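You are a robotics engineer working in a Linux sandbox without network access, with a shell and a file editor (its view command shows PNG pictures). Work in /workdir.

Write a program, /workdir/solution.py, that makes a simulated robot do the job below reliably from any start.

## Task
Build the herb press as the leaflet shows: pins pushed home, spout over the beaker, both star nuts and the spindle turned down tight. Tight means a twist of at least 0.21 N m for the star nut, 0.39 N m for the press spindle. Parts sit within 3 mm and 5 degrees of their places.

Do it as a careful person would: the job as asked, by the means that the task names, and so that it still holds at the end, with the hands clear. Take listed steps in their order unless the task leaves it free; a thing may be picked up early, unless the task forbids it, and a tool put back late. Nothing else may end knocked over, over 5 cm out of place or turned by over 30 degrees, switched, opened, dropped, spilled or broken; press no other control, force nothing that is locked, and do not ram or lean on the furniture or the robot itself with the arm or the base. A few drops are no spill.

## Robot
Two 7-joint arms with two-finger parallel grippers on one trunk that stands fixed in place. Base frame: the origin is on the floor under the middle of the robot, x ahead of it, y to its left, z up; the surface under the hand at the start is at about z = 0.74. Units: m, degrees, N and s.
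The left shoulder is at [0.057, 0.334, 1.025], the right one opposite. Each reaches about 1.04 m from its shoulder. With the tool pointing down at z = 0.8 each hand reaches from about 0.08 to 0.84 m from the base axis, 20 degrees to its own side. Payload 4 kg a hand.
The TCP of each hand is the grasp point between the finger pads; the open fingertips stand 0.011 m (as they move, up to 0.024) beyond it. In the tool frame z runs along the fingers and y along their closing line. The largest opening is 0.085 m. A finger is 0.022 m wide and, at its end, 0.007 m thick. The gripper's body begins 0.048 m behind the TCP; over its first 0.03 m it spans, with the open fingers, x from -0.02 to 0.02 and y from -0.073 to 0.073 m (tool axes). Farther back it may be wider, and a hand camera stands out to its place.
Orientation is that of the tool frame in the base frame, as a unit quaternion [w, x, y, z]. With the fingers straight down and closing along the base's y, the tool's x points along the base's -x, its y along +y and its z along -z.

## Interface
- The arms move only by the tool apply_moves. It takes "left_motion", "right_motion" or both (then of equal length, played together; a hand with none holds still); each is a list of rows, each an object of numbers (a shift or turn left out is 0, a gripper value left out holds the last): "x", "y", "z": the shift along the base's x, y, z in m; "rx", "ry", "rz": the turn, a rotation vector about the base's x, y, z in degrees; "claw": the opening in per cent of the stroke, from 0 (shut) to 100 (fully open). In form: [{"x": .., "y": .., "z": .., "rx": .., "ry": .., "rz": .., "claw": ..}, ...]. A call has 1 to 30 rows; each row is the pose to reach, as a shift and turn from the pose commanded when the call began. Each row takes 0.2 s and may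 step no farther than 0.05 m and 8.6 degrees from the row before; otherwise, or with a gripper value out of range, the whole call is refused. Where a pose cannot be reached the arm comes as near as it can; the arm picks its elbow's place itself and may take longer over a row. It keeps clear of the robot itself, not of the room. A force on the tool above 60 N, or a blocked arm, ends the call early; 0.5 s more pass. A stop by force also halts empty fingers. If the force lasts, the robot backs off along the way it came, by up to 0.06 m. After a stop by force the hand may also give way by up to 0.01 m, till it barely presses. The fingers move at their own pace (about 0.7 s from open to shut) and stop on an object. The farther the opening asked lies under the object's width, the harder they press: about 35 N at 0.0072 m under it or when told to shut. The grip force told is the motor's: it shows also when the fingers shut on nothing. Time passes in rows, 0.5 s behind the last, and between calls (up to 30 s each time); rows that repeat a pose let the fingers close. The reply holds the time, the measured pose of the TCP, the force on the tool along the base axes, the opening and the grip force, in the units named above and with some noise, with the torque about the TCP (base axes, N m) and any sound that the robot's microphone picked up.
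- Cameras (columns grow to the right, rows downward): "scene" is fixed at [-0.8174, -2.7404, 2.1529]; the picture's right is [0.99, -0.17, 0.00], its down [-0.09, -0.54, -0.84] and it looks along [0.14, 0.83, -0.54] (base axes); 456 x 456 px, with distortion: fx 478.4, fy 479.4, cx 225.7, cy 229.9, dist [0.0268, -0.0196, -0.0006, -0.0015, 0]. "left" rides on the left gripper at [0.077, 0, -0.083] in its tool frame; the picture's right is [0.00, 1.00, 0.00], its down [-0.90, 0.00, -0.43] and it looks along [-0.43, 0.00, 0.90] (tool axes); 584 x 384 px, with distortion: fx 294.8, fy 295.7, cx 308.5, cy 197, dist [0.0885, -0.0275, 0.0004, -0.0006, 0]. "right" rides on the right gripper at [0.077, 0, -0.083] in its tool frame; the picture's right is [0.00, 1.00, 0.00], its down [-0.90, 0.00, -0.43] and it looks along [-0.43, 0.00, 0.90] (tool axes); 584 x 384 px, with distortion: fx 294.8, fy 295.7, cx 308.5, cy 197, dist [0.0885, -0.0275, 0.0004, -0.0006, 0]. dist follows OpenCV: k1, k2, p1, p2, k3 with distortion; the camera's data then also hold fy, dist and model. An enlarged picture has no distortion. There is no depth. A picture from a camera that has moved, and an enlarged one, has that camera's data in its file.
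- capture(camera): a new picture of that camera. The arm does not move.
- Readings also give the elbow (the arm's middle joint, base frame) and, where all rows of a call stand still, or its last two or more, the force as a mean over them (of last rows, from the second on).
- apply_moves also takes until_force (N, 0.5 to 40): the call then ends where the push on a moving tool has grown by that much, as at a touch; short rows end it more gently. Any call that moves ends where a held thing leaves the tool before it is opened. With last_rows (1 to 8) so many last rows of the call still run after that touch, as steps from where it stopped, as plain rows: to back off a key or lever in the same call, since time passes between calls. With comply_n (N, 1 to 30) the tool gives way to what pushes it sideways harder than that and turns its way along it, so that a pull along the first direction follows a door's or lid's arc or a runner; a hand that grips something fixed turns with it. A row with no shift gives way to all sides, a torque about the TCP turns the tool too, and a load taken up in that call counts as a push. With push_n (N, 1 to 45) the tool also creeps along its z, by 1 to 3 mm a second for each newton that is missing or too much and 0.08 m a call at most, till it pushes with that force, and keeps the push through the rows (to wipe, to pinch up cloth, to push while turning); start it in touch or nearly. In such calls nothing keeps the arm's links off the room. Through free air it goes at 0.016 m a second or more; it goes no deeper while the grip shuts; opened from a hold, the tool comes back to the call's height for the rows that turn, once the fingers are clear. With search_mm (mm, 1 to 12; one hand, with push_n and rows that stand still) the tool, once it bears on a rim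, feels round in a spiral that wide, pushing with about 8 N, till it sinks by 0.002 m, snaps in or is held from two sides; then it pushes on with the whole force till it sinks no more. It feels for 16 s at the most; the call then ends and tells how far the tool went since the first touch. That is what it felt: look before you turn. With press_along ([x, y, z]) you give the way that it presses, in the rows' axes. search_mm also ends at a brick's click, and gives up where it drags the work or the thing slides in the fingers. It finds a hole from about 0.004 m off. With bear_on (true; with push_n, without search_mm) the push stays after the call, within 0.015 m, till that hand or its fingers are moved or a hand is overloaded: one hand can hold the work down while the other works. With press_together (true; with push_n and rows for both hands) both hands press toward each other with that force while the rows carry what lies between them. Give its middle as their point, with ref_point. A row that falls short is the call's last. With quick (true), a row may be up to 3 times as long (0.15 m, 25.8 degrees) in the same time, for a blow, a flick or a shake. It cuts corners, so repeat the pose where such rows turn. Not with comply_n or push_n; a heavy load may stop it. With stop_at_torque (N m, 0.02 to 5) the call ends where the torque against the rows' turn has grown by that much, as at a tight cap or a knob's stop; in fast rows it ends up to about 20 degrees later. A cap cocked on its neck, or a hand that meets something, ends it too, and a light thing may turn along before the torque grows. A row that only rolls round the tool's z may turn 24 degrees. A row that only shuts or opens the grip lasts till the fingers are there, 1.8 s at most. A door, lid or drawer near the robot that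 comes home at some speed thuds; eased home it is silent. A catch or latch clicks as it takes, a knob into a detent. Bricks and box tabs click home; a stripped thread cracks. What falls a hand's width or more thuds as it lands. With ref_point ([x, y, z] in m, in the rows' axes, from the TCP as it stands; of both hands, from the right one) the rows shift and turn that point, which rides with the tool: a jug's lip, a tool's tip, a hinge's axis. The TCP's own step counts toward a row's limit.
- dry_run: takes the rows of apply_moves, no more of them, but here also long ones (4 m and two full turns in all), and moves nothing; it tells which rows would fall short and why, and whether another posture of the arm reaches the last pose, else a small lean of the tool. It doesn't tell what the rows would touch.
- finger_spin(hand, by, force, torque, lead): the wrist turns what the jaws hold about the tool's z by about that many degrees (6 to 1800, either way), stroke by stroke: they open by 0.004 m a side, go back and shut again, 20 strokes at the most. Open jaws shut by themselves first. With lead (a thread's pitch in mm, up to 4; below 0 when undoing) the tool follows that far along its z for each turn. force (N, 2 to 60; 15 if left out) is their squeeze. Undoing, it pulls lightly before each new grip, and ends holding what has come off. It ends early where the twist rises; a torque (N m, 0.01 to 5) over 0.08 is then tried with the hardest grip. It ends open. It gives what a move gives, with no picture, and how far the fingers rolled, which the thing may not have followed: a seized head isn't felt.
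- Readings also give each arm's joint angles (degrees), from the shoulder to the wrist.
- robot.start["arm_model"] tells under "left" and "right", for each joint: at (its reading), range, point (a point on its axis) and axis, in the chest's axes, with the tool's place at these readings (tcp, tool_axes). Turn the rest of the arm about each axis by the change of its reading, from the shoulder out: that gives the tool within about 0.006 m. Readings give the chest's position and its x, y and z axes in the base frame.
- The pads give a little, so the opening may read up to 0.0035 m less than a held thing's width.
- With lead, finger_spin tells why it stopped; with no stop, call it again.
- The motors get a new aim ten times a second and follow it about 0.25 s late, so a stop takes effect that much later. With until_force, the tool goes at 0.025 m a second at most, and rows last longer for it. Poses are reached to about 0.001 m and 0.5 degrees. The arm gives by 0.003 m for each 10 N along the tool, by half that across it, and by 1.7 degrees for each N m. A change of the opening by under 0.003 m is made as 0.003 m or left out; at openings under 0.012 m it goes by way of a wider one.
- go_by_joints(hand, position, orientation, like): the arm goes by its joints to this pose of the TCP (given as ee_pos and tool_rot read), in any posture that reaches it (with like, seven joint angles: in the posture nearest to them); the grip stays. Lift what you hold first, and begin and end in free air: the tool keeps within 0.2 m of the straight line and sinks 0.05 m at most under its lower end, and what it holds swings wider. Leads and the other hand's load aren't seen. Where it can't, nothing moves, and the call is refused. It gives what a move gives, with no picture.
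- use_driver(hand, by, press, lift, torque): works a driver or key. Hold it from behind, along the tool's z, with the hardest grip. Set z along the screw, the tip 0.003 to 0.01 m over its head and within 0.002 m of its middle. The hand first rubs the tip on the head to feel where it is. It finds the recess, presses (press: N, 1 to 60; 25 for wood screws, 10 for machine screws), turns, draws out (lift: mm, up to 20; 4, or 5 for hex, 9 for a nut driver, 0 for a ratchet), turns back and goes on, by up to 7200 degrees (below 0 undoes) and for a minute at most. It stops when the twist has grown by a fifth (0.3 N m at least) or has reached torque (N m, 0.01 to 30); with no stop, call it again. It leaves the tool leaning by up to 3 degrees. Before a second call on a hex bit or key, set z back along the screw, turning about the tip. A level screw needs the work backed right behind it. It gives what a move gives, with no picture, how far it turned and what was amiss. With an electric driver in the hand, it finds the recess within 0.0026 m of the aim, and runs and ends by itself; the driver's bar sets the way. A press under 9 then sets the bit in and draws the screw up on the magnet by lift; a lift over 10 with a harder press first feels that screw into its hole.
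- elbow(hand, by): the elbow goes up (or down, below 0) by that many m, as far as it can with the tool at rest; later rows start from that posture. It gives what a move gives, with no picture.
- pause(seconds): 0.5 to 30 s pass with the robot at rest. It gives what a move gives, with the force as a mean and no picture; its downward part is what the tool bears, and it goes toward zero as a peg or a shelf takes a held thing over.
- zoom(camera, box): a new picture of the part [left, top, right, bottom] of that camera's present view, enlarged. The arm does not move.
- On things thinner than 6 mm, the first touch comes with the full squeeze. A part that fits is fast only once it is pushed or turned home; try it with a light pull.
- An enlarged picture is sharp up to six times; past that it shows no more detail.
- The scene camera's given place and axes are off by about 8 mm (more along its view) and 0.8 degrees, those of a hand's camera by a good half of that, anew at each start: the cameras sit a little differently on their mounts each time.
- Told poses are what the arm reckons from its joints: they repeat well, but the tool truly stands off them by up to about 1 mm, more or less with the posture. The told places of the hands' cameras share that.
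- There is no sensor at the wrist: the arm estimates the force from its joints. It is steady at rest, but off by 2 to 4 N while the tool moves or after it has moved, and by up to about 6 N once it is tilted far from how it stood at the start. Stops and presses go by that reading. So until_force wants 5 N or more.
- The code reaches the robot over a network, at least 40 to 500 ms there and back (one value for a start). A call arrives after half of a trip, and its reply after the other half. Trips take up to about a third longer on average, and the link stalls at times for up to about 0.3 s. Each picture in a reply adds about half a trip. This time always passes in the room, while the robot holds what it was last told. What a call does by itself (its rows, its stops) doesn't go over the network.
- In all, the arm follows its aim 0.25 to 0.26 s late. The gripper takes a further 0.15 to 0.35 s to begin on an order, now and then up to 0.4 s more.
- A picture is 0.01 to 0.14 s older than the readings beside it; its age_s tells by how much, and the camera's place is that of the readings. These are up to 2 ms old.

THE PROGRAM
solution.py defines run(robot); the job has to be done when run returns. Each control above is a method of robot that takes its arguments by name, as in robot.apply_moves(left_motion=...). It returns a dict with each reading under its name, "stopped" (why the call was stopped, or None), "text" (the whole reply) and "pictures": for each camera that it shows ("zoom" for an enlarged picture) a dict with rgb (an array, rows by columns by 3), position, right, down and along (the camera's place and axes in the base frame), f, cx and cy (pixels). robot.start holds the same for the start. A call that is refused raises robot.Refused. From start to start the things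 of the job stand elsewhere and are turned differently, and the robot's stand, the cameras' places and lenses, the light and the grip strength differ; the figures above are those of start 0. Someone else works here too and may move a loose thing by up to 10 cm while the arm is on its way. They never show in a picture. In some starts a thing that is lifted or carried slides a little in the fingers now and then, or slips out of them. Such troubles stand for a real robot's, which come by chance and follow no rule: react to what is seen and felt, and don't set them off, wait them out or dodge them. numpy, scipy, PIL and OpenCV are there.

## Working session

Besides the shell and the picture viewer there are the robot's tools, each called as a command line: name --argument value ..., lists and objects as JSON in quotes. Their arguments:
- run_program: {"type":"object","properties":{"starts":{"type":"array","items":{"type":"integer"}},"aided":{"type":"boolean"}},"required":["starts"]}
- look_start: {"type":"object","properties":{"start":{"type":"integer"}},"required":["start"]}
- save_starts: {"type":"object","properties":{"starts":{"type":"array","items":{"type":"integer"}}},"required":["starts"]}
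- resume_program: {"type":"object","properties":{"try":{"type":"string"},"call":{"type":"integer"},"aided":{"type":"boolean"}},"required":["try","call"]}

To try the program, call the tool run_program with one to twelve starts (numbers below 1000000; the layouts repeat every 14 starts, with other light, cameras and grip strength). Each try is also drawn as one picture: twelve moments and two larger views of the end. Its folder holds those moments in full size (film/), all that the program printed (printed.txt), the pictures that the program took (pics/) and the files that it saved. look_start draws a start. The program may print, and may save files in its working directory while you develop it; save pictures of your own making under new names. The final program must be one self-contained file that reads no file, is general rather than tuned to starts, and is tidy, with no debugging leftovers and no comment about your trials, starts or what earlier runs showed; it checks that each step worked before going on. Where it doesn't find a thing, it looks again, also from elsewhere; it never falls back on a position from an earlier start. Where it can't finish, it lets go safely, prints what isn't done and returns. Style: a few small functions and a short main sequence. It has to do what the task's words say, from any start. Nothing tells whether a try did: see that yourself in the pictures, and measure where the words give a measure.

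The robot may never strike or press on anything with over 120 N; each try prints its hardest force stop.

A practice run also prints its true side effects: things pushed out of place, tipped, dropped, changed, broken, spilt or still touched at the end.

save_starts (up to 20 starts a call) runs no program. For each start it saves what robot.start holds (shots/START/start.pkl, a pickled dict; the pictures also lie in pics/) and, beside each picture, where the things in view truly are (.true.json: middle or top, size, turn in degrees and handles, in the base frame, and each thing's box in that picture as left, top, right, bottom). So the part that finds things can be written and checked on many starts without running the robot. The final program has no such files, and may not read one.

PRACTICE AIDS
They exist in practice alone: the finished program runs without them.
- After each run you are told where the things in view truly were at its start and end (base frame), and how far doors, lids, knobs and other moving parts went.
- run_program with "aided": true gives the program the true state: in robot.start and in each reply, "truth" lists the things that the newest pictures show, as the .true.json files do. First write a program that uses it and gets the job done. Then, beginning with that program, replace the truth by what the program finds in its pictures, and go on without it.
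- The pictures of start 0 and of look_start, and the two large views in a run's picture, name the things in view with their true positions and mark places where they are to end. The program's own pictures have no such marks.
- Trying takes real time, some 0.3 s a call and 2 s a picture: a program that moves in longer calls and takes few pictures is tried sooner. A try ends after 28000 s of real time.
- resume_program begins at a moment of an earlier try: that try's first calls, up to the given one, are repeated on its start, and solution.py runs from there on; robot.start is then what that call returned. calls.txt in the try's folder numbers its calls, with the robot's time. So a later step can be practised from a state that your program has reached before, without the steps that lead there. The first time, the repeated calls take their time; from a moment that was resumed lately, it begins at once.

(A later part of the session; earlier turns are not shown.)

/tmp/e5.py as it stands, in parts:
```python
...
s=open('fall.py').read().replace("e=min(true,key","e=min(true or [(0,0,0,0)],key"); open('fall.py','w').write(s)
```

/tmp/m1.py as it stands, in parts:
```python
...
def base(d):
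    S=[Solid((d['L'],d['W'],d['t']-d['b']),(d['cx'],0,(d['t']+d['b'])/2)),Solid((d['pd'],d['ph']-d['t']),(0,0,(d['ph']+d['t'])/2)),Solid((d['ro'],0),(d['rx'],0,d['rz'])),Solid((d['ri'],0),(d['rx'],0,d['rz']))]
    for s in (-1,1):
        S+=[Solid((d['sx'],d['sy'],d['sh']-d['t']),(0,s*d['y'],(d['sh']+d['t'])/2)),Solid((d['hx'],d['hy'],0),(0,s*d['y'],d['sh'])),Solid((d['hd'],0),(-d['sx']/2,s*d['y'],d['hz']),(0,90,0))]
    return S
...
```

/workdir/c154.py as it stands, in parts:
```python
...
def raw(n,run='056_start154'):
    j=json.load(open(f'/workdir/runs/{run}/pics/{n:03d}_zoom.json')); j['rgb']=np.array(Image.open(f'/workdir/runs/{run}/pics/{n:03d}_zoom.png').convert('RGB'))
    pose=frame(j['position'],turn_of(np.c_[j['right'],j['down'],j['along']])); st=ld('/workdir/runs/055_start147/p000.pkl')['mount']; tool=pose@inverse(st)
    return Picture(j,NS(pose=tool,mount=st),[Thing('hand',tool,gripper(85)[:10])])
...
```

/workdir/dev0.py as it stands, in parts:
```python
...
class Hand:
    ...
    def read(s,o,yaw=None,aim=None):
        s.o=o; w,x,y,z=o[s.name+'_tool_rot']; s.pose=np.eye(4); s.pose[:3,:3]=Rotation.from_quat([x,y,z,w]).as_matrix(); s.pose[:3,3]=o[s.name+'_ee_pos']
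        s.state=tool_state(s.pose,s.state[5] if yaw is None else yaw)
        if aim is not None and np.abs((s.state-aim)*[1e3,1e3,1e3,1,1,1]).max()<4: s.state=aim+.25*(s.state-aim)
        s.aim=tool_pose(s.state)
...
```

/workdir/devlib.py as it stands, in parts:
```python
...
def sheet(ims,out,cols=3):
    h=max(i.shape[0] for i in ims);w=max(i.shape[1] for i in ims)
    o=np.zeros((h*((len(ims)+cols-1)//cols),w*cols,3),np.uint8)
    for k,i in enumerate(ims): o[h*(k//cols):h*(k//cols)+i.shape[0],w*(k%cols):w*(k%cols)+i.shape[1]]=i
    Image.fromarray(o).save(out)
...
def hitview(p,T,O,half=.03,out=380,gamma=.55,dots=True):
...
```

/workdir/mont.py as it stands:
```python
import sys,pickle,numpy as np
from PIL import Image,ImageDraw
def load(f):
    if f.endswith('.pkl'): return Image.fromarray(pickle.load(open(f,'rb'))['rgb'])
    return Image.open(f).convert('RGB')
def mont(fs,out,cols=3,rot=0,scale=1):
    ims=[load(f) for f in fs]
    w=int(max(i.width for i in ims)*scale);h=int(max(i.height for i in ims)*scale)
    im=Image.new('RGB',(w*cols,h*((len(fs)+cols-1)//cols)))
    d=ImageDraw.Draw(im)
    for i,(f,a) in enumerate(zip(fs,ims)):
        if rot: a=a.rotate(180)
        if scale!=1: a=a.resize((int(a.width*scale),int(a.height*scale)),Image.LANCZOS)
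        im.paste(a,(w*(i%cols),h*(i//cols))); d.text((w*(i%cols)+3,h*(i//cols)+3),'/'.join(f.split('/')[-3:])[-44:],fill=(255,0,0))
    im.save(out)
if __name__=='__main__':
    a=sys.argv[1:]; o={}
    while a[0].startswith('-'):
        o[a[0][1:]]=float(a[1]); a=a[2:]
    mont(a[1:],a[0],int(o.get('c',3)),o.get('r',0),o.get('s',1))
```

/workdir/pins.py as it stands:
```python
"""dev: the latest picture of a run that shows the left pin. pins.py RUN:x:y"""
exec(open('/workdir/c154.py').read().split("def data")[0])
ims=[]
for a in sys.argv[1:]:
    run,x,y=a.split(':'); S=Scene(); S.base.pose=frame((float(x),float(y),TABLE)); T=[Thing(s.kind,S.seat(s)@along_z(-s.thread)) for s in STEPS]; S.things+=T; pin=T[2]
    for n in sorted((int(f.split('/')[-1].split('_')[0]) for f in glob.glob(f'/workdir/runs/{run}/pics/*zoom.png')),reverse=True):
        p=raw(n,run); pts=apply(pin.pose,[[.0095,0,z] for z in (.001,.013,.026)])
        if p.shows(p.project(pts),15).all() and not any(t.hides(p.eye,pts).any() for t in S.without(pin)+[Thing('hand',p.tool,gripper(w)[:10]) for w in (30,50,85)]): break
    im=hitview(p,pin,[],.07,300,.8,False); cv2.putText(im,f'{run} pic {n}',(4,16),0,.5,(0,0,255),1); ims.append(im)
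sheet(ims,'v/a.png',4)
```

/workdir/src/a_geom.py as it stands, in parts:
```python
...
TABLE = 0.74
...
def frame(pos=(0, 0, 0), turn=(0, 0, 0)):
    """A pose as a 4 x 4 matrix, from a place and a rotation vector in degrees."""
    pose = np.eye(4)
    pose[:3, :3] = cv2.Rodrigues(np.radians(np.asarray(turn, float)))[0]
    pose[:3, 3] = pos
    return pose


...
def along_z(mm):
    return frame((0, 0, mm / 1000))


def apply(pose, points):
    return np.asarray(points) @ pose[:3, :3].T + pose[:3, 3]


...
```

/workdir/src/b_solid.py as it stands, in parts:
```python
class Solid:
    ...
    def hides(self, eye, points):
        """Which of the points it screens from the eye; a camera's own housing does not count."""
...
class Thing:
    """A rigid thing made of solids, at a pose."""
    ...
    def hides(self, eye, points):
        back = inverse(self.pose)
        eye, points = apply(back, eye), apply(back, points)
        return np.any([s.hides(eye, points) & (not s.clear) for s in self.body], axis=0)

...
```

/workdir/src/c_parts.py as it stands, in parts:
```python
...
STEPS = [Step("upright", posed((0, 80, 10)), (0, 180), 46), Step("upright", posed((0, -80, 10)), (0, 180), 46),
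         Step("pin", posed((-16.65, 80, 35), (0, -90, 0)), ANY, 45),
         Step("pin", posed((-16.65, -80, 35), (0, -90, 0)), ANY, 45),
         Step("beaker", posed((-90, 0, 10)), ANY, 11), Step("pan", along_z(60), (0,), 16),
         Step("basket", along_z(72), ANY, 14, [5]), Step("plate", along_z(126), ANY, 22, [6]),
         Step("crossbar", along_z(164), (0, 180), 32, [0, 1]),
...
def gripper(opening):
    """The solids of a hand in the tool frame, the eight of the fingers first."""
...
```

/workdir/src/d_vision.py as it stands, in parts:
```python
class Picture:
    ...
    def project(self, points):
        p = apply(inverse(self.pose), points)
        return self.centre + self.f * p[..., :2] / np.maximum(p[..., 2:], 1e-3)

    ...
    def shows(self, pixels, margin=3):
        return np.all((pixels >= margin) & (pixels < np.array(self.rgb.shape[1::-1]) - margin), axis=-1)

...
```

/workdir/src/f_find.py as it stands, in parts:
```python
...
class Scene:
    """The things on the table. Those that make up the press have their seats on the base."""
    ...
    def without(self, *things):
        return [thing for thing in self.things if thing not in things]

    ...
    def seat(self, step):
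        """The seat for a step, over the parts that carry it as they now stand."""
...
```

View /workdir/v/a.png

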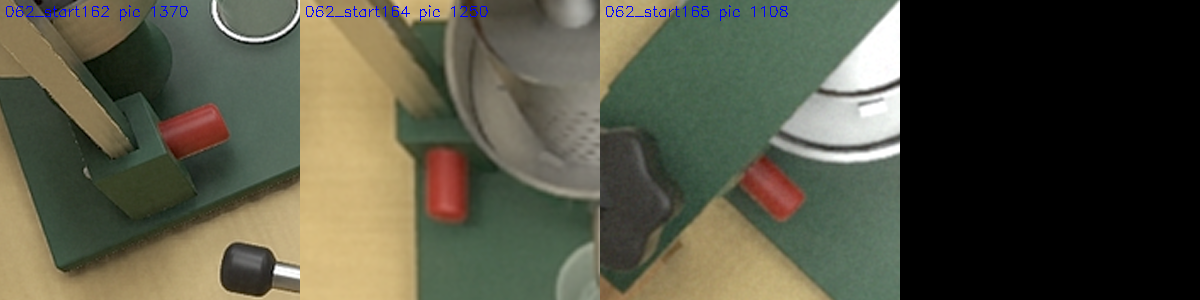

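run_program --starts '[168,169,170,171,172,173,174]'

```text
start 168: the program ran to its end; ended at 2137 s after 1242 calls; force stops 0; side effects: none; picture: runs/063_start168/film.png
truly, at the start (base frame, m): steel upright middle [0.653, 0.509, 0.838], turned -81.0 degrees; locking pin middle [0.478, -0.28, 0.757], turned -109.0 degrees; steel upright middle [0.662, 0.454, 0.838], turned -81.0 degrees; locking pin middle [0.46, -0.333, 0.757], turned -109.0 degrees; small beaker middle [0.415, -0.013, 0.765], turned 7.0 degrees; juice pan middle [0.591, -0.12, 0.756], turned -95.0 degrees; perforated basket middle [0.611, -0.251, 0.775], turned 106.0 degrees; pressure plate middle [0.438, -0.144, 0.756], turned -110.0 degrees; press crossbar middle [0.374, 0.134, 0.748], turned -102.0 degrees; star nut middle [0.599, 0.266, 0.75], turned -150.0 degrees; star nut middle [0.773, 0.265, 0.75], turned 130.0 degrees; press spindle middle [0.502, 0.419, 0.751], turned -108.0 degrees; pin cradle middle [0.464, -0.305, 0.749], turned -109.0 degrees; herb press base middle [0.566, 0.1, 0.774], turned -90.0 degrees; leaflet middle [0.85, 0.012, 0.873], turned -86.0 degrees
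truly, at the end (base frame, m): steel upright middle [0.599, 0.02, 0.841], turned -92.0 degrees; locking pin middle [0.587, 0.18, 0.774], turned -92.0 degrees; steel upright middle [0.599, 0.18, 0.841], turned -92.0 degrees; locking pin middle [0.587, 0.02, 0.774], turned -91.0 degrees; small beaker middle [0.509, 0.099, 0.776], turned -96.0 degrees; juice pan middle [0.582, 0.1, 0.816], turned -90.0 degrees; perforated basket middle [0.598, 0.1, 0.846], turned 42.0 degrees; pressure plate middle [0.599, 0.101, 0.882], turned 155.0 degrees; press crossbar middle [0.599, 0.1, 0.912], turned -90.0 degrees; star nut middle [0.599, 0.18, 0.93], turned 97.0 degrees; star nut middle [0.599, 0.02, 0.93], turned 72.0 degrees; press spindle middle [0.599, 0.1, 0.943], turned 3.0 degrees; pin cradle middle [0.464, -0.305, 0.749], turned -108.0 degrees; drilled rest middle [0.667, 0.425, 0.76], turned -81.0 degrees; herb press base middle [0.566, 0.1, 0.774], turned -90.0 degrees
The press is built; the nuts and the spindle are tight.

start 169: the program ran to its end; ended at 2146 s after 1226 calls; force stops 0; side effects: none; picture: runs/063_start169/film.png
truly, at the start (base frame, m): steel upright middle [0.688, 0.497, 0.838], turned -85.0 degrees; locking pin middle [0.42, -0.259, 0.757], turned -83.0 degrees; steel upright middle [0.693, 0.443, 0.838], turned -85.0 degrees; locking pin middle [0.427, -0.315, 0.757], turned -83.0 degrees; small beaker middle [0.43, -0.119, 0.765], turned 168.0 degrees; juice pan middle [0.617, -0.112, 0.756], turned 180.0 degrees; perforated basket middle [0.754, -0.27, 0.775], turned -20.0 degrees; pressure plate middle [0.63, -0.339, 0.756], turned -98.0 degrees; press crossbar middle [0.405, 0.361, 0.748], turned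 -89.0 degrees; star nut middle [0.63, 0.253, 0.75], turned -46.0 degrees; star nut middle [0.416, 0.147, 0.75], turned 163.0 degrees; press spindle middle [0.533, 0.49, 0.751], turned 56.0 degrees; pin cradle middle [0.418, -0.289, 0.749], turned -83.0 degrees; herb press base middle [0.566, 0.1, 0.774], turned -90.0 degrees; leaflet middle [0.864, 0.056, 0.873], turned -83.0 degrees
truly, at the end (base frame, m): steel upright middle [0.598, 0.02, 0.841], turned -92.0 degrees; locking pin middle [0.587, 0.02, 0.774], turned -91.0 degrees; steel upright middle [0.598, 0.18, 0.841], turned -92.0 degrees; locking pin middle [0.587, 0.18, 0.774], turned -91.0 degrees; small beaker middle [0.509, 0.099, 0.776], turned -157.0 degrees; juice pan middle [0.582, 0.1, 0.816], turned -90.0 degrees; perforated basket middle [0.599, 0.101, 0.846], turned 21.0 degrees; pressure plate middle [0.599, 0.102, 0.882], turned -153.0 degrees; press crossbar middle [0.598, 0.099, 0.912], turned -90.0 degrees; star nut middle [0.598, 0.02, 0.93], turned -57.0 degrees; star nut middle [0.598, 0.18, 0.93], turned -85.0 degrees; press spindle middle [0.598, 0.099, 0.943], turned -6.0 degrees; pin cradle middle [0.418, -0.288, 0.749], turned -83.0 degrees; drilled rest middle [0.696, 0.413, 0.76], turned -85.0 degrees; herb press base middle [0.566, 0.1, 0.774], turned -90.0 degrees
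The press is built; the nuts and the spindle are tight.

start 170: the program ran to its end; ended at 2657 s after 1541 calls; force stops 0; side effects: none; picture: runs/063_start170/film.png
truly, at the start (base frame, m): steel upright middle [0.639, 0.492, 0.838], turned -94.0 degrees; locking pin middle [0.561, -0.283, 0.757], turned -56.0 degrees; steel upright middle [0.635, 0.437, 0.838], turned -94.0 degrees; locking pin middle [0.592, -0.329, 0.757], turned -56.0 degrees; small beaker middle [0.768, -0.01, 0.765], turned -125.0 degrees; juice pan middle [0.582, -0.113, 0.756], turned -6.0 degrees; perforated basket middle [0.752, -0.2, 0.775], turned 81.0 degrees; pressure plate middle [0.461, 0.138, 0.756], turned -156.0 degrees; press crossbar middle [0.489, 0.246, 0.748], turned 177.0 degrees; star nut middle [0.425, 0.317, 0.75], turned 38.0 degrees; star nut middle [0.535, 0.366, 0.75], turned 25.0 degrees; press spindle middle [0.721, 0.296, 0.751], turned -19.0 degrees; drilled rest middle [0.633, 0.407, 0.76], turned -94.0 degrees; herb press base middle [0.616, 0.1, 0.774], turned -90.0 degrees; pin cradle middle [0.573, -0.31, 0.749], turned -56.0 degrees
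truly, at the end (base frame, m): steel upright middle [0.711, 0.015, 0.841], turned -72.0 degrees; locking pin middle [0.7, 0.012, 0.774], turned -70.0 degrees; steel upright middle [0.655, 0.166, 0.841], turned -71.0 degrees; locking pin middle [0.644, 0.162, 0.774], turned -70.0 degrees; small beaker middle [0.599, 0.06, 0.776], turned -105.0 degrees; juice pan middle [0.668, 0.085, 0.816], turned -69.0 degrees; perforated basket middle [0.684, 0.091, 0.846], turned 172.0 degrees; pressure plate middle [0.684, 0.09, 0.882], turned -91.0 degrees; press crossbar middle [0.683, 0.091, 0.912], turned -70.0 degrees; star nut middle [0.711, 0.015, 0.93], turned 132.0 degrees; star nut middle [0.655, 0.166, 0.93], turned 88.0 degrees; press spindle middle [0.683, 0.091, 0.943], turned -3.0 degrees; drilled rest middle [0.633, 0.407, 0.76], turned -94.0 degrees; pin cradle middle [0.572, -0.309, 0.749], turned -56.0 degrees; herb press base middle [0.653, 0.079, 0.774], turned -70.0 degrees
Trouble: the right hand met something on its way.
Trouble: the beaker is not where it was.
The press is built; the nuts and the spindle are tight.

start 171: the program ran to its end; ended at 2791 s after 1460 calls; force stops 0; side effects: none; picture: runs/063_start171/film.png
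truly, at the start (base frame, m): steel upright middle [0.78, 0.339, 0.838], turned -108.0 degrees; locking pin middle [0.595, -0.398, 0.757], turned -104.0 degrees; steel upright middle [0.763, 0.287, 0.838], turned -108.0 degrees; locking pin middle [0.582, -0.452, 0.757], turned -104.0 degrees; small beaker middle [0.521, -0.138, 0.765], turned 174.0 degrees; juice pan middle [0.769, -0.257, 0.756], turned 100.0 degrees; perforated basket middle [0.745, -0.457, 0.775], turned 59.0 degrees; pressure plate middle [0.597, -0.24, 0.756], turned 86.0 degrees; press crossbar middle [0.495, 0.121, 0.748], turned -116.0 degrees; star nut middle [0.497, -0.047, 0.75], turned 135.0 degrees; star nut middle [0.54, 0.267, 0.75], turned -80.0 degrees; press spindle middle [0.804, 0.007, 0.751], turned 84.0 degrees; drilled rest middle [0.754, 0.258, 0.76], turned -108.0 degrees; herb press base middle [0.666, -0.05, 0.774], turned -90.0 degrees; pin cradle middle [0.583, -0.425, 0.749], turned -103.0 degrees
truly, at the end (base frame, m): steel upright middle [0.698, -0.13, 0.841], turned -92.0 degrees; steel upright middle [0.699, 0.03, 0.841], turned -91.0 degrees; locking pin middle [0.687, -0.129, 0.774], turned -91.0 degrees; small beaker middle [0.608, -0.05, 0.776], turned 154.0 degrees; juice pan middle [0.682, -0.049, 0.816], turned -90.0 degrees; perforated basket middle [0.699, -0.049, 0.846], turned 110.0 degrees; pressure plate middle [0.699, -0.049, 0.882], turned 155.0 degrees; press crossbar middle [0.698, -0.05, 0.912], turned -89.0 degrees; star nut middle [0.699, 0.03, 0.93], turned -162.0 degrees; star nut middle [0.698, -0.13, 0.93], turned -45.0 degrees; press spindle middle [0.698, -0.05, 0.943], turned 165.0 degrees; pin cradle middle [0.583, -0.424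, 0.749], turned -103.0 degrees; drilled rest middle [0.754, 0.258, 0.76], turned -108.0 degrees; herb press base middle [0.666, -0.05, 0.774], turned -90.0 degrees
Trouble: the crossbar is not where it was.
The press is built; the nuts and the spindle are tight.

start 172: the program ran to its end; ended at 2097 s after 1231 calls; force stops 0; side effects: none; picture: runs/063_start172/film.png
truly, at the start (base frame, m): steel upright middle [0.603, 0.436, 0.838], turned -91.0 degrees; locking pin middle [0.455, -0.338, 0.757], turned -129.0 degrees; steel upright middle [0.602, 0.381, 0.838], turned -91.0 degrees; locking pin middle [0.42, -0.382, 0.757], turned -129.0 degrees; small beaker middle [0.316, -0.327, 0.765], turned -43.0 degrees; juice pan middle [0.582, -0.145, 0.756], turned -96.0 degrees; perforated basket middle [0.666, -0.309, 0.775], turned 104.0 degrees; pressure plate middle [0.556, -0.382, 0.756], turned 111.0 degrees; press crossbar middle [0.427, 0.38, 0.748], turned -82.0 degrees; star nut middle [0.377, 0.146, 0.75], turned -114.0 degrees; star nut middle [0.774, 0.303, 0.75], turned -104.0 degrees; press spindle middle [0.344, -0.014, 0.751], turned 69.0 degrees; pin cradle middle [0.433, -0.357, 0.749], turned -128.0 degrees; herb press base middle [0.515, 0.05, 0.774], turned -90.0 degrees; drilled rest middle [0.602, 0.351, 0.76], turned -91.0 degrees; leaflet middle [0.85, 0.02, 0.873], turned -87.0 degrees
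truly, at the end (base frame, m): steel upright middle [0.548, -0.03, 0.841], turned -92.0 degrees; locking pin middle [0.537, 0.13, 0.774], turned -91.0 degrees; steel upright middle [0.548, 0.13, 0.841], turned 88.0 degrees; locking pin middle [0.536, -0.029, 0.774], turned -92.0 degrees; small beaker middle [0.458, 0.051, 0.776], turned 64.0 degrees; juice pan middle [0.532, 0.05, 0.816], turned -90.0 degrees; perforated basket middle [0.548, 0.051, 0.846], turned 54.0 degrees; pressure plate middle [0.548, 0.052, 0.882], turned 136.0 degrees; press crossbar middle [0.549, 0.051, 0.912], turned -90.0 degrees; star nut middle [0.548, 0.13, 0.93], turned -80.0 degrees; star nut middle [0.548, -0.03, 0.93], turned 177.0 degrees; press spindle middle [0.549, 0.051, 0.943], turned -168.0 degrees; pin cradle middle [0.433, -0.357, 0.749], turned -128.0 degrees; drilled rest middle [0.602, 0.351, 0.76], turned -91.0 degrees; herb press base middle [0.516, 0.05, 0.774], turned -90.0 degrees
The press is built; the nuts and the spindle are tight.

start 173: the program ran to its end; ended at 2269 s after 1342 calls; force stops 0; side effects: none; picture: runs/063_start173/film.png
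truly, at the start (base frame, m): steel upright middle [0.71, 0.317, 0.838], turned -111.0 degrees; locking pin middle [0.505, -0.301, 0.757], turned -78.0 degrees; steel upright middle [0.691, 0.266, 0.838], turned -111.0 degrees; locking pin middle [0.517, -0.355, 0.757], turned -78.0 degrees; small beaker middle [0.39, -0.15, 0.765], turned -27.0 degrees; juice pan middle [0.655, -0.291, 0.756], turned 168.0 degrees; perforated basket middle [0.749, -0.478, 0.775], turned 61.0 degrees; pressure plate middle [0.391, -0.301, 0.756], turned -1.0 degrees; press crossbar middle [0.509, 0.199, 0.748], turned -114.0 degrees; star nut middle [0.411, 0.257, 0.75], turned 91.0 degrees; star nut middle [0.414, -0.069, 0.75], turned 68.0 degrees; press spindle middle [0.654, 0.318, 0.785], turned 46.0 degrees; herb press base middle [0.566, -0.05, 0.774], turned -90.0 degrees; drilled rest middle [0.68, 0.238, 0.76], turned -111.0 degrees; pin cradle middle [0.506, -0.33, 0.749], turned -77.0 degrees; leaflet middle [0.901, -0.073, 0.873], turned -94.0 degrees
truly, at the end (base frame, m): steel upright middle [0.598, -0.13, 0.841], turned -92.0 degrees; locking pin middle [0.587, -0.129, 0.774], turned -91.0 degrees; steel upright middle [0.598, 0.03, 0.841], turned -92.0 degrees; locking pin middle [0.587, 0.031, 0.774], turned -92.0 degrees; small beaker middle [0.508, -0.049, 0.776], turned 4.0 degrees; juice pan middle [0.582, -0.049, 0.816], turned -90.0 degrees; perforated basket middle [0.599, -0.049, 0.846], turned 142.0 degrees; pressure plate middle [0.599, -0.048, 0.882], turned 139.0 degrees; press crossbar middle [0.599, -0.049, 0.912], turned -90.0 degrees; star nut middle [0.598, -0.13, 0.93], turned 177.0 degrees; star nut middle [0.598, 0.03, 0.93], turned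 5.0 degrees; press spindle middle [0.599, -0.049, 0.943], turned -30.0 degrees; pin cradle middle [0.506, -0.329, 0.749], turned -77.0 degrees; drilled rest middle [0.68, 0.238, 0.76], turned -111.0 degrees; herb press base middle [0.566, -0.05, 0.774], turned -90.0 degrees
Trouble: the pan is not where it was.
The press is built; the nuts and the spindle are tight.

start 174: the program ran to its end; ended at 2275 s after 1266 calls; force stops 0; side effects: none; picture: runs/063_start174/film.png
truly, at the start (base frame, m): steel upright middle [0.649, 0.308, 0.838], turned -83.0 degrees; locking pin middle [0.473, -0.368, 0.757], turned -83.0 degrees; steel upright middle [0.656, 0.253, 0.838], turned -83.0 degrees; locking pin middle [0.479, -0.424, 0.757], turned -83.0 degrees; small beaker middle [0.478, -0.209, 0.765], turned 112.0 degrees; juice pan middle [0.681, -0.294, 0.756], turned 124.0 degrees; perforated basket middle [0.701, -0.563, 0.775], turned -115.0 degrees; pressure plate middle [0.44, -0.112, 0.756], turned -146.0 degrees; press crossbar middle [0.442, 0.083, 0.748], turned 106.0 degrees; star nut middle [0.564, 0.254, 0.75], turned 95.0 degrees; press spindle middle [0.456, 0.288, 0.751], turned 47.0 degrees; pin cradle middle [0.471, -0.398, 0.749], turned -83.0 degrees; herb press base middle [0.616, -0.05, 0.774], turned -90.0 degrees; drilled rest middle [0.66, 0.224, 0.76], turned -83.0 degrees
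truly, at the end (base frame, m): steel upright middle [0.648, -0.13, 0.841], turned -92.0 degrees; steel upright middle [0.648, 0.03, 0.841], turned -92.0 degrees; locking pin middle [0.637, -0.13, 0.774], turned -91.0 degrees; small beaker middle [0.558, -0.05, 0.776], turned -105.0 degrees; juice pan middle [0.632, -0.05, 0.816], turned -90.0 degrees; perforated basket middle [0.648, -0.05, 0.846], turned -44.0 degrees; pressure plate middle [0.649, -0.05, 0.882], turned 109.0 degrees; press crossbar middle [0.648, -0.05, 0.912], turned 90.0 degrees; star nut middle [0.648, 0.03, 0.93], turned 10.0 degrees; star nut middle [0.648, -0.13, 0.93], turned -2.0 degrees; press spindle middle [0.648, -0.05, 0.943], turned 16.0 degrees; drilled rest middle [0.66, 0.224, 0.76], turned -83.0 degrees; pin cradle middle [0.471, -0.396, 0.749], turned -83.0 degrees; herb press base middle [0.616, -0.05, 0.774], turned -90.0 degrees; leaflet middle [0.844, 0.041, 0.873], turned -85.0 degrees
The press is built; the nuts and the spindle are tight.
```

```bash
cd /workdir; md5sum solution.py; cd runs/063_start170; ls pics | wc -l; ls pics | grep zoom.png | sed 's/_.*//' | sort -n | head -110 | tr '\n' ' '; echo; awk '$4=="zoom"{n++; if(n<=110) printf "%s ", $1}' calls.txt; ls film
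```

```text
00dd8c6c64c215e7254c184f143dccd0  solution.py
432
030 036 043 050 058 064 073 079 086 093 102 108 115 125 130 138 152 160 164 171 194 197 202 205 207 212 214 218 220 229 231 239 243 247 250 252 262 264 267 269 278 280 295 298 303 306 308 316 318 322 324 333 336 344 347 352 355 357 363 365 368 370 381 383 407 413 419 425 432 438 445 450 456 463 470 475 492 495 500 523 528 534 540 547 552 560 565 571 577 584 589 604 607 611 614 616 623 625 628 630 637 639 649 652 656 659 661 669 671 675 
24 29 35 41 48 53 60 65 71 77 84 89 95 103 107 114 126 133 137 143 163 166 170 173 175 180 182 185 187 195 197 205 208 212 215 217 226 228 231 233 241 243 257 260 264 267 269 277 279 282 284 293 295 303 306 310 313 315 321 323 326 328 338 340 363 368 374 380 387 392 399 404 410 416 423 428 444 447 451 473 478 484 490 497 502 509 514 520 526 533 538 552 555 559 562 564 570 572 575 577 584 586 595 598 602 605 607 615 617 621 00_0s.png
01_67s.png
02_115s.png
03_249s.png
04_396s.png
05_686s.png
06_877s.png
07_1199s.png
08_1479s.png
09_2020s.png
10_2358s.png
11_2657s.png
```

```bash
cd /workdir && md5sum solution.py old/solution_final3.py && python3 pins.py 063_start171:.6985:-.05 063_start174:.6485:-.05; ls runs/063_start170/pics | sed -n '1,400p' | grep -v json | tr '\n' ' '; echo; cat runs/063_start170/printed.txt; sed -n 325,368p runs/063_start170/calls.txt | cut -c1-260
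```

```text
00dd8c6c64c215e7254c184f143dccd0  solution.py
00dd8c6c64c215e7254c184f143dccd0  old/solution_final3.py
000_left.png 000_right.png 000_scene.png 030_zoom.png 036_zoom.png 043_zoom.png 050_zoom.png 058_zoom.png 064_zoom.png 073_zoom.png 079_zoom.png 086_zoom.png 093_zoom.png 102_zoom.png 108_zoom.png 1090_zoom.png 1092_zoom.png 1101_zoom.png 1104_zoom.png 1108_zoom.png 1111_zoom.png 1113_zoom.png 1122_zoom.png 1124_zoom.png 1127_zoom.png 1129_zoom.png 1136_zoom.png 1138_zoom.png 1146_zoom.png 1148_zoom.png 115_zoom.png 125_zoom.png 130_zoom.png 1362_zoom.png 1364_zoom.png 1373_zoom.png 1376_zoom.png 1380_zoom.png 1383_zoom.png 1385_zoom.png 138_zoom.png 1391_zoom.png 1393_zoom.png 1401_zoom.png 1413_zoom.png 1416_zoom.png 1420_zoom.png 1424_zoom.png 1426_zoom.png 1436_zoom.png 1438_zoom.png 1442_zoom.png 1444_zoom.png 1447_zoom.png 1449_zoom.png 1451_zoom.png 1453_zoom.png 1461_zoom.png 1463_zoom.png 1471_zoom.png 1473_zoom.png 152_zoom.png 1606_zoom.png 1608_zoom.png 160_zoom.png 164_zoom.png 171_zoom.png 194_zoom.png 197_zoom.png 202_zoom.png 205_zoom.png 207_zoom.png 212_zoom.png 214_zoom.png 218_zoom.png 220_zoom.png 229_zoom.png 231_zoom.png 239_zoom.png 243_zoom.png 247_zoom.png 250_zoom.png 252_zoom.png 262_zoom.png 264_zoom.png 267_zoom.png 269_zoom.png 278_zoom.png 280_zoom.png 295_zoom.png 298_zoom.png 303_zoom.png 306_zoom.png 308_zoom.png 316_zoom.png 318_zoom.png 322_zoom.png 324_zoom.png 333_zoom.png 336_zoom.png 344_zoom.png 347_zoom.png 352_zoom.png 355_zoom.png 357_zoom.png 363_zoom.png 365_zoom.png 368_zoom.png 370_zoom.png 381_zoom.png 383_zoom.png 407_zoom.png 413_zoom.png 419_zoom.png 425_zoom.png 432_zoom.png 438_zoom.png 445_zoom.png 450_zoom.png 456_zoom.png 463_zoom.png 470_zoom.png 475_zoom.png 492_zoom.png 495_zoom.png 500_zoom.png 523_zoom.png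 528_zoom.png 534_zoom.png 540_zoom.png 547_zoom.png 552_zoom.png 560_zoom.png 565_zoom.png 571_zoom.png 577_zoom.png 584_zoom.png 589_zoom.png 604_zoom.png 607_zoom.png 611_zoom.png 614_zoom.png 616_zoom.png 623_zoom.png 625_zoom.png 628_zoom.png 630_zoom.png 637_zoom.png 639_zoom.png 649_zoom.png 652_zoom.png 656_zoom.png 659_zoom.png 661_zoom.png 669_zoom.png 671_zoom.png 675_zoom.png 677_zoom.png 685_zoom.png 687_zoom.png 695_zoom.png 698_zoom.png 702_zoom.png 705_zoom.png 707_zoom.png 714_zoom.png 717_zoom.png 720_zoom.png 722_zoom.png 729_zoom.png 731_zoom.png 752_zoom.png 755_zoom.png 759_zoom.png 762_zoom.png 764_zoom.png 769_zoom.png 771_zoom.png 775_zoom.png 777_zoom.png 780_zoom.png 782_zoom.png 789_zoom.png 791_zoom.png 800_zoom.png 803_zoom.png 807_zoom.png 810_zoom.png 812_zoom.png 819_zoom.png 821_zoom.png 824_zoom.png 826_zoom.png 829_zoom.png 831_zoom.png 840_zoom.png 842_zoom.png 851_zoom.png 854_zoom.png 858_zoom.png 
Trouble: the right hand met something on its way.
Trouble: the beaker is not where it was.
The press is built; the nuts and the spindle are tight.
325 458.2 s pause
326 458.2 s zoom
327 459.3 s pause
328 459.4 s zoom
329 460.5 s apply_moves
330 464.2 s apply_moves
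331 466.4 s apply_moves
332 468.5 s apply_moves
333 470.7 s apply_moves
334 472.8 s apply_moves
335 474.2 s apply_moves
336 476.0 s apply_moves
337 477.0 s pause
338 477.1 s zoom
339 478.2 s pause
340 478.2 s zoom
341 483.6 s apply_moves
342 484.9 s apply_moves
343 486.3 s apply_moves
344 488.4 s apply_moves
345 489.1 s apply_moves
346 490.9 s apply_moves
347 492.8 s apply_moves
348 494.5 s apply_moves
349 495.3 s apply_moves
350 498.9 s apply_moves
351 500.2 s apply_moves
352 501.5 s apply_moves
353 502.6 s apply_moves
354 504.1 s go_by_joints
355 505.3 s apply_moves
356 506.1 s apply_moves
357 507.2 s apply_moves
358 508.6 s go_by_joints
359 509.8 s apply_moves
360 511.0 s apply_moves
361 512.9 s go_by_joints
362 513.9 s pause
363 514.0 s zoom
364 515.4 s apply_moves
365 517.5 s go_by_joints
366 518.8 s apply_moves
367 519.8 s pause
368 519.9 s zoom
```

View /workdir/v/a.png

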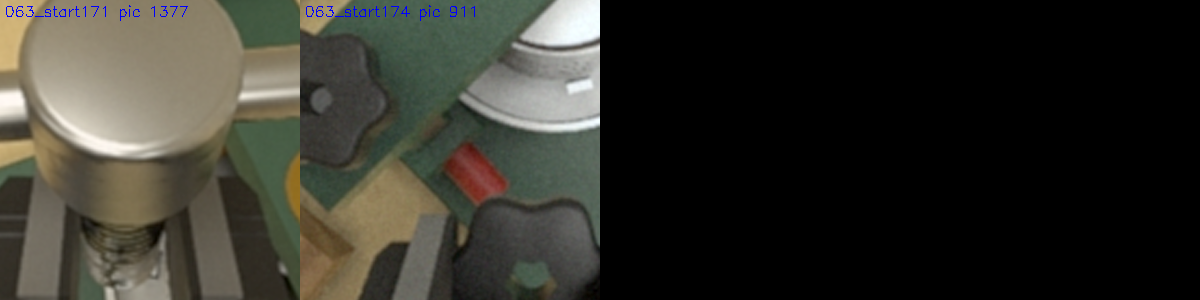

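```bash
cd /workdir && cat pins.py; ls runs/063_start171 runs/063_start171/film; ls runs/063_start171/pics | grep -v json | sort -n | tail -60 | tr '\n' ' '
```

```text
"""dev: the latest picture of a run that shows the left pin. pins.py RUN:x:y"""
exec(open('/workdir/c154.py').read().split("def data")[0])
ims=[]
for a in sys.argv[1:]:
    run,x,y=a.split(':'); S=Scene(); S.base.pose=frame((float(x),float(y),TABLE)); T=[Thing(s.kind,S.seat(s)@along_z(-s.thread)) for s in STEPS]; S.things+=T; pin=T[2]
    for n in sorted((int(f.split('/')[-1].split('_')[0]) for f in glob.glob(f'/workdir/runs/{run}/pics/*zoom.png')),reverse=True):
        p=raw(n,run); pts=apply(pin.pose,[[.0095,0,z] for z in (.001,.013,.026)])
        if p.shows(p.project(pts),15).all() and not any(t.hides(p.eye,pts).any() for t in S.without(pin)+[Thing('hand',p.tool,gripper(w)[:10]) for w in (30,50,85)]): break
    im=hitview(p,pin,[],.07,300,.8,False); cv2.putText(im,f'{run} pic {n}',(4,16),0,.5,(0,0,255),1); ims.append(im)
sheet(ims,'v/a.png',4)
runs/063_start171:
calls.txt
film
film.png
pics
printed.txt
solution.py

runs/063_start171/film:
00_0s.png
01_67s.png
02_111s.png
03_255s.png
04_485s.png
05_754s.png
06_927s.png
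07_1270s.png
08_1744s.png
09_2260s.png
10_2506s.png
11_2791s.png
742_zoom.png 748_zoom.png 755_zoom.png 760_zoom.png 776_zoom.png 779_zoom.png 783_zoom.png 786_zoom.png 788_zoom.png 795_zoom.png 797_zoom.png 800_zoom.png 802_zoom.png 811_zoom.png 813_zoom.png 833_zoom.png 836_zoom.png 840_zoom.png 843_zoom.png 845_zoom.png 852_zoom.png 854_zoom.png 857_zoom.png 859_zoom.png 866_zoom.png 868_zoom.png 875_zoom.png 877_zoom.png 1100_zoom.png 1102_zoom.png 1111_zoom.png 1114_zoom.png 1118_zoom.png 1121_zoom.png 1123_zoom.png 1132_zoom.png 1134_zoom.png 1138_zoom.png 1140_zoom.png 1147_zoom.png 1149_zoom.png 1165_zoom.png 1167_zoom.png 1345_zoom.png 1347_zoom.png 1355_zoom.png 1358_zoom.png 1363_zoom.png 1366_zoom.png 1368_zoom.png 1377_zoom.png 1379_zoom.png 1382_zoom.png 1384_zoom.png 1391_zoom.png 1393_zoom.png 1401_zoom.png 1403_zoom.png 1524_zoom.png 1526_zoom.png 
```

```bash
cd /workdir && ls runs/063_start170 runs/063_start170/film; cat runs/063_start170/pics/383_zoom.json | head -40
```

```text
runs/063_start170:
calls.txt
film
film.png
pics
printed.txt
solution.py

runs/063_start170/film:
00_0s.png
01_67s.png
02_115s.png
03_249s.png
04_396s.png
05_686s.png
06_877s.png
07_1199s.png
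08_1479s.png
09_2020s.png
10_2358s.png
11_2657s.png
{"position": [0.5135, 0.4821, 1.0845], "right": [0.9398, 0.3418, -0.0018], "down": [0.2182, -0.596, 0.7727], "along": [0.263, -0.7266, -0.6347], "f": 1081.8, "cx": 365.6, "cy": 62.1, "age_s": 0.08}
```

```bash
cd /workdir && cat > pins2.py <<'E'
exec(open('/workdir/c154.py').read().split("def data")[0])
ims=[]
run,x,y=sys.argv[1].split(':'); S=Scene(); S.base.pose=frame((float(x),float(y),TABLE)); T=[Thing(s.kind,S.seat(s)@along_z(-s.thread)) for s in STEPS]; S.things+=T; pin=T[2]
for n in sorted((int(f.split('/')[-1].split('_')[0]) for f in glob.glob(f'/workdir/runs/{run}/pics/*zoom.png')),reverse=True):
    p=raw(n,run); pts=apply(pin.pose,[[.0095,0,z] for z in (.001,.013,.026)])
    if p.shows(p.project(pts),15).all() and not any(t.hides(p.eye,pts).any() for t in S.without(pin)+[Thing('hand',p.tool,gripper(w)[:10]) for w in (30,50,85)]):
        im=hitview(p,pin,[],.07,300,.8,False); cv2.putText(im,f'{run} pic {n}',(4,16),0,.5,(0,0,255),1); ims.append(im)
    if len(ims)==8: break
sheet(ims,'v/a.png',4)
E
python3 pins2.py 063_start171:.6985:-.05
cd runs/063_start170 && python3 /workdir/mont.py -c 3 -s 0.6 /workdir/v/b.png pics/368_zoom.png pics/381_zoom.png pics/383_zoom.png pics/407_zoom.png pics/413_zoom.png pics/419_zoom.png pics/425_zoom.png pics/432_zoom.png pics/438_zoom.png
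```

```text
(no output)
```

View /workdir/v/a.png

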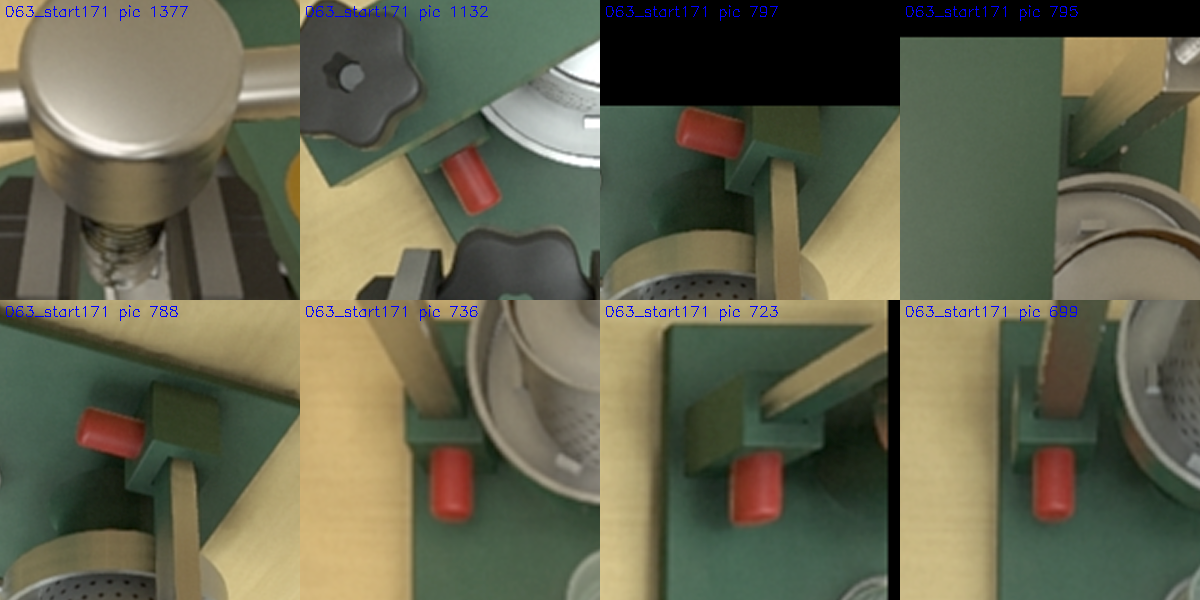

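View /workdir/v/b.png

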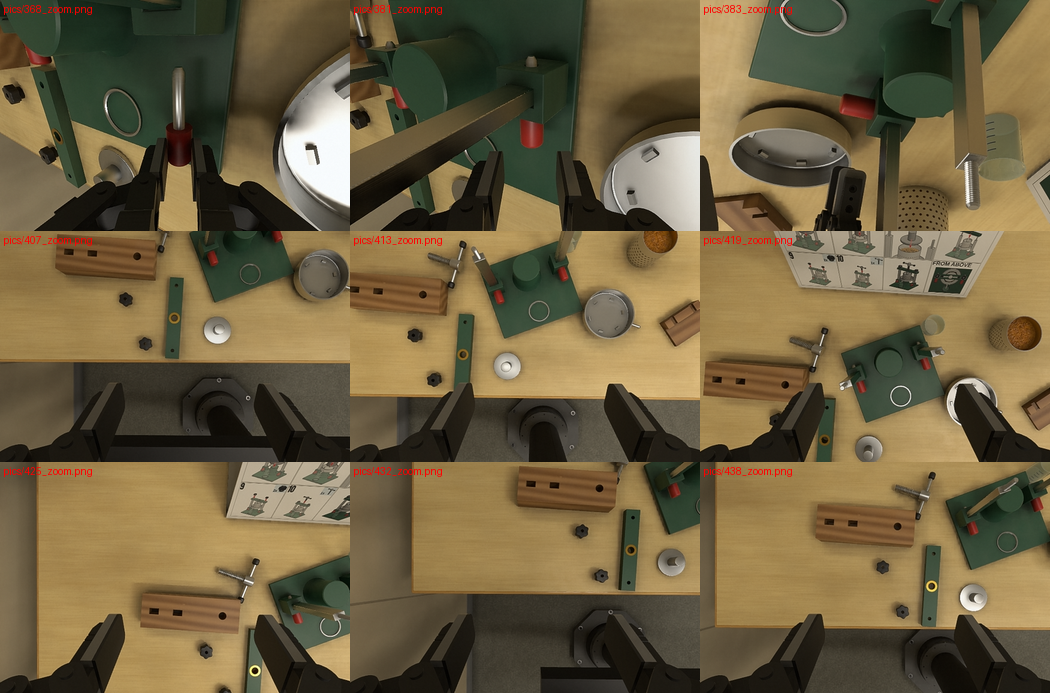

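```bash
cd /workdir && ls; ls src 2>/dev/null; grep -n "^def \|^class \|    def " solution.py
```

```text
__pycache__
bush.py
c154.pkl
c154.py
c154bar.pkl
collect.py
dev0.py
dev1.py
dev_log.py
devlib.py
drop.py
dry.py
ed.py
ends.py
ends2.py
fall.py
fall12.py
fallplan.py
fallplan12.py
find.py
find12.py
fuzz.py
hdr.py
lg.sh
lie1.py
lies.py
mk.sh
mont.py
mounts.pkl
nutgrip.py
old
par.sh
phantom.py
pics
pins.py
pins2.py
runs
scenes
sf.py
shots
solution.py
spin.py
spin2.py
spin3.py
src
st.py
start0
t
top.py
trk.py
trk2.py
trk3.py
tune.py
v
a_geom.py
b_solid.py
c_parts.py
d_vision.py
e_arm.py
f_find.py
g_plan.py
h_job.py
i_turn.py
23:def frame(pos=(0, 0, 0), turn=(0, 0, 0)):
31:def yawed(yaw, pos=(0, 0, 0)):
35:def along_z(mm):
39:def apply(pose, points):
43:def turn_of(pose):
47:def bearing_of(vectors):
51:def yaw_of(pose):
55:def tilt_of(pose):
59:def wrap(angle, period=360):
63:def dot(vectors, others):
67:def unit(vectors):
74:def tool_pose(state):
79:def tool_state(pose, near_yaw=0.0):
86:class Solid:
89:    def __init__(self, size, at, turn=(0, 0, 0), bore=0, lobes=0, rims=(-1, 1), clear=False):
97:    def distance(self, points):
106:    def hides(self, eye, points):
125:    def edges(self, eye, step):
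153:    def skin(self, step):
165:class Thing:
168:    def __init__(self, kind, pose, solids=None):
176:    def place(self):
180:    def centre(self):
183:    def distance(self, points, limit=0.02):
193:    def skin(self, step=0.004):
196:    def gap(self, others):
201:    def hides(self, eye, points):
206:    def edges(self, eye, step, others=()):
256:def posed(mm, turn=(0, 0, 0)):
260:def lying(middle, height, turn):
333:def lies_of(kind):
337:def fingertip(opening):
343:def gripper(opening):
356:class Picture:
359:    def __init__(self, data, arm, screens):
366:    def eye(self):
369:    def project(self, points):
373:    def scale(self, point):
377:    def shows(self, pixels, margin=3):
380:    def open_view(self, known):
391:    def changes(self, earlier):
401:def sample(image, pixels, border=cv2.BORDER_REPLICATE):
405:class Outline:
408:    def __init__(self, thing, picture, others=()):
418:    def pixels(self):
421:    def match(self, reach):
435:    def misses(self):
438:    def hits(self):
441:    def equations(self, plays):
452:class Play:
455:    def __init__(self, members, spread, axes=None):
459:    def lever(self, member, places, pull):
465:    def move(self, amounts):
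470:def descend(things, pictures, plays, others, reaches):
490:def restore(poses):
495:def fit(things, pictures, plays, others, *tries, least=20):
513:class Failed(Exception):
517:def between(start, goal, step, turn=8):
524:class Arm:
527:    def __init__(self, robot, name, side):
538:    def note(self, reply):
547:    def posture(self, poses):
563:    def strain(self, poses, slack=0):
573:    def state_for(self, pose):
578:    def rows(self, states, **more):
583:    def go(self, *goals, step=0.04, turn=8, opening=None, **options):
603:    def travel(self, *goals, **options):
611:    def feel(self, pose, step=0.002, force=7):
615:    def press(self, way, force, **options):
618:    def grip(self, opening):
621:    def hold(self, part, squeeze):
625:    def settle_elbow(self, most=360):
635:    def cruise(self, goal, opening=None):
641:    def look(self, point=None, span=None, screens=()):
655:    def facing(self, point, distance, roll, lean, bearing=None, aside=15):
670:def sides_of(kind):
674:def lowest(thing):
678:def tumbles(kind):
684:def lookalikes(thing):
692:def best_of(*matches):
696:class Levels:
700:    def __init__(self, pictures, cell, middle=(0.62, 0), half=(0.36, 0.64), known=(), earlier=()):
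707:    def level(self, height):
726:    def peaks(self, kind, lie):
748:    def likely_poses(self, kind, lies):
754:class Scene:
757:    def __init__(self):
762:    def of_kind(self, kind):
765:    def without(self, *things):
768:    def candidates(self, kind, levels, changes):
784:    def possible(self, thing, in_holder, doubt):
791:    def locate(self, thing, pictures, reach=0.004, spins=(0,), tipped=False):
805:    def track(self, part, hand, own, side):
821:    def prospects(self, kind, poses, in_holder):
830:    def rate(self, thing, levels, in_holder, tipped):
836:    def find(self, kind, levels, changes):
854:    def tell_ends(self, part, pictures):
858:        def share(pose):
868:    def search(self, pictures):
883:    def fit_press(self, pictures, plays, loose=(), reach=0.003):
894:    def find_press(self, pictures):
903:    def seat(self, step):
914:    def task(self, step):
926:def hand_skin(opening):
932:def room(pose, opening, things, load=NO_LOAD):
944:def grasps(kind, skews):
954:def effort(arm, poses, grasp_poses, raised):
964:def repeats(arm, poses):
969:def choose(arms, part, targets, entry, things, skews=(0,)):
974:    def crowding(pose, grasp, width, lifted):
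985:    def feasible():
999:    def has_route(plan):
1010:def route(arm, start, goal, openings, things, load):
1015:    def free(a, b, margin, widths):
1023:    def margin_at(state, width):
1027:    def via(state, height, pull):
1040:def free_spots(part, lie, things):
1050:def choose_detour(arm, part, targets, entry, now, later):
1067:def choose_clearing(arm, part, things):
1074:def cheapest(plans):
1078:class Job:
1081:    def __init__(self, robot):
1085:    def other(self, arm):
1088:    def approach(self, arm, goal, opening=None):
1098:    def bring(self, arm, goal, opening):
1103:    def carry(self, arm, pose):
1111:    def park(self, arm):
1119:    def retire(self, arm):
1130:    def survey(self, shift):
1145:    def calibrate(self, pictures):
1162:    def look_closer(self, part, pictures):
1172:    def take_stock(self, shift):
1186:    def confirm(self, arm, part):
1192:    def follow(self, arm):
1201:    def observe(self, arm, part, spread, axes=None):
1218:    def take(self, plan, way=UP, lift=LIFT / 1000):
1241:    def let_go(self, arm):
1247:    def lay_down(self, arm, target):
1254:    def align(self, arm, step, spin, height):
1265:    def insert(self, arm, step, target):
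1267:        def height():
1280:    def detour(self, part, step, now, later):
1283:    def relocate(self, plan):
1290:    def prepare(self):
1304:    def plan(self, step):
1322:    def mount(self, step):
1347:    def clear(self):
1360:class Turning:
1363:    def __init__(self, arm, part, lean):
1368:    def pose(self, yaw, lift=0):
1374:    def states(self, first, last, step=8, lift=0):
1378:    def cost(self):
1382:    def start(self):
1386:    def wedged(self):
1390:    def wring(self):
1401:    def stroke(self, floor):
1416:    def free(self):
1423:    def engage(self):
1430:def tighten(job, step):
1454:def persist(job, action, *arguments):
1468:def run(robot):
```

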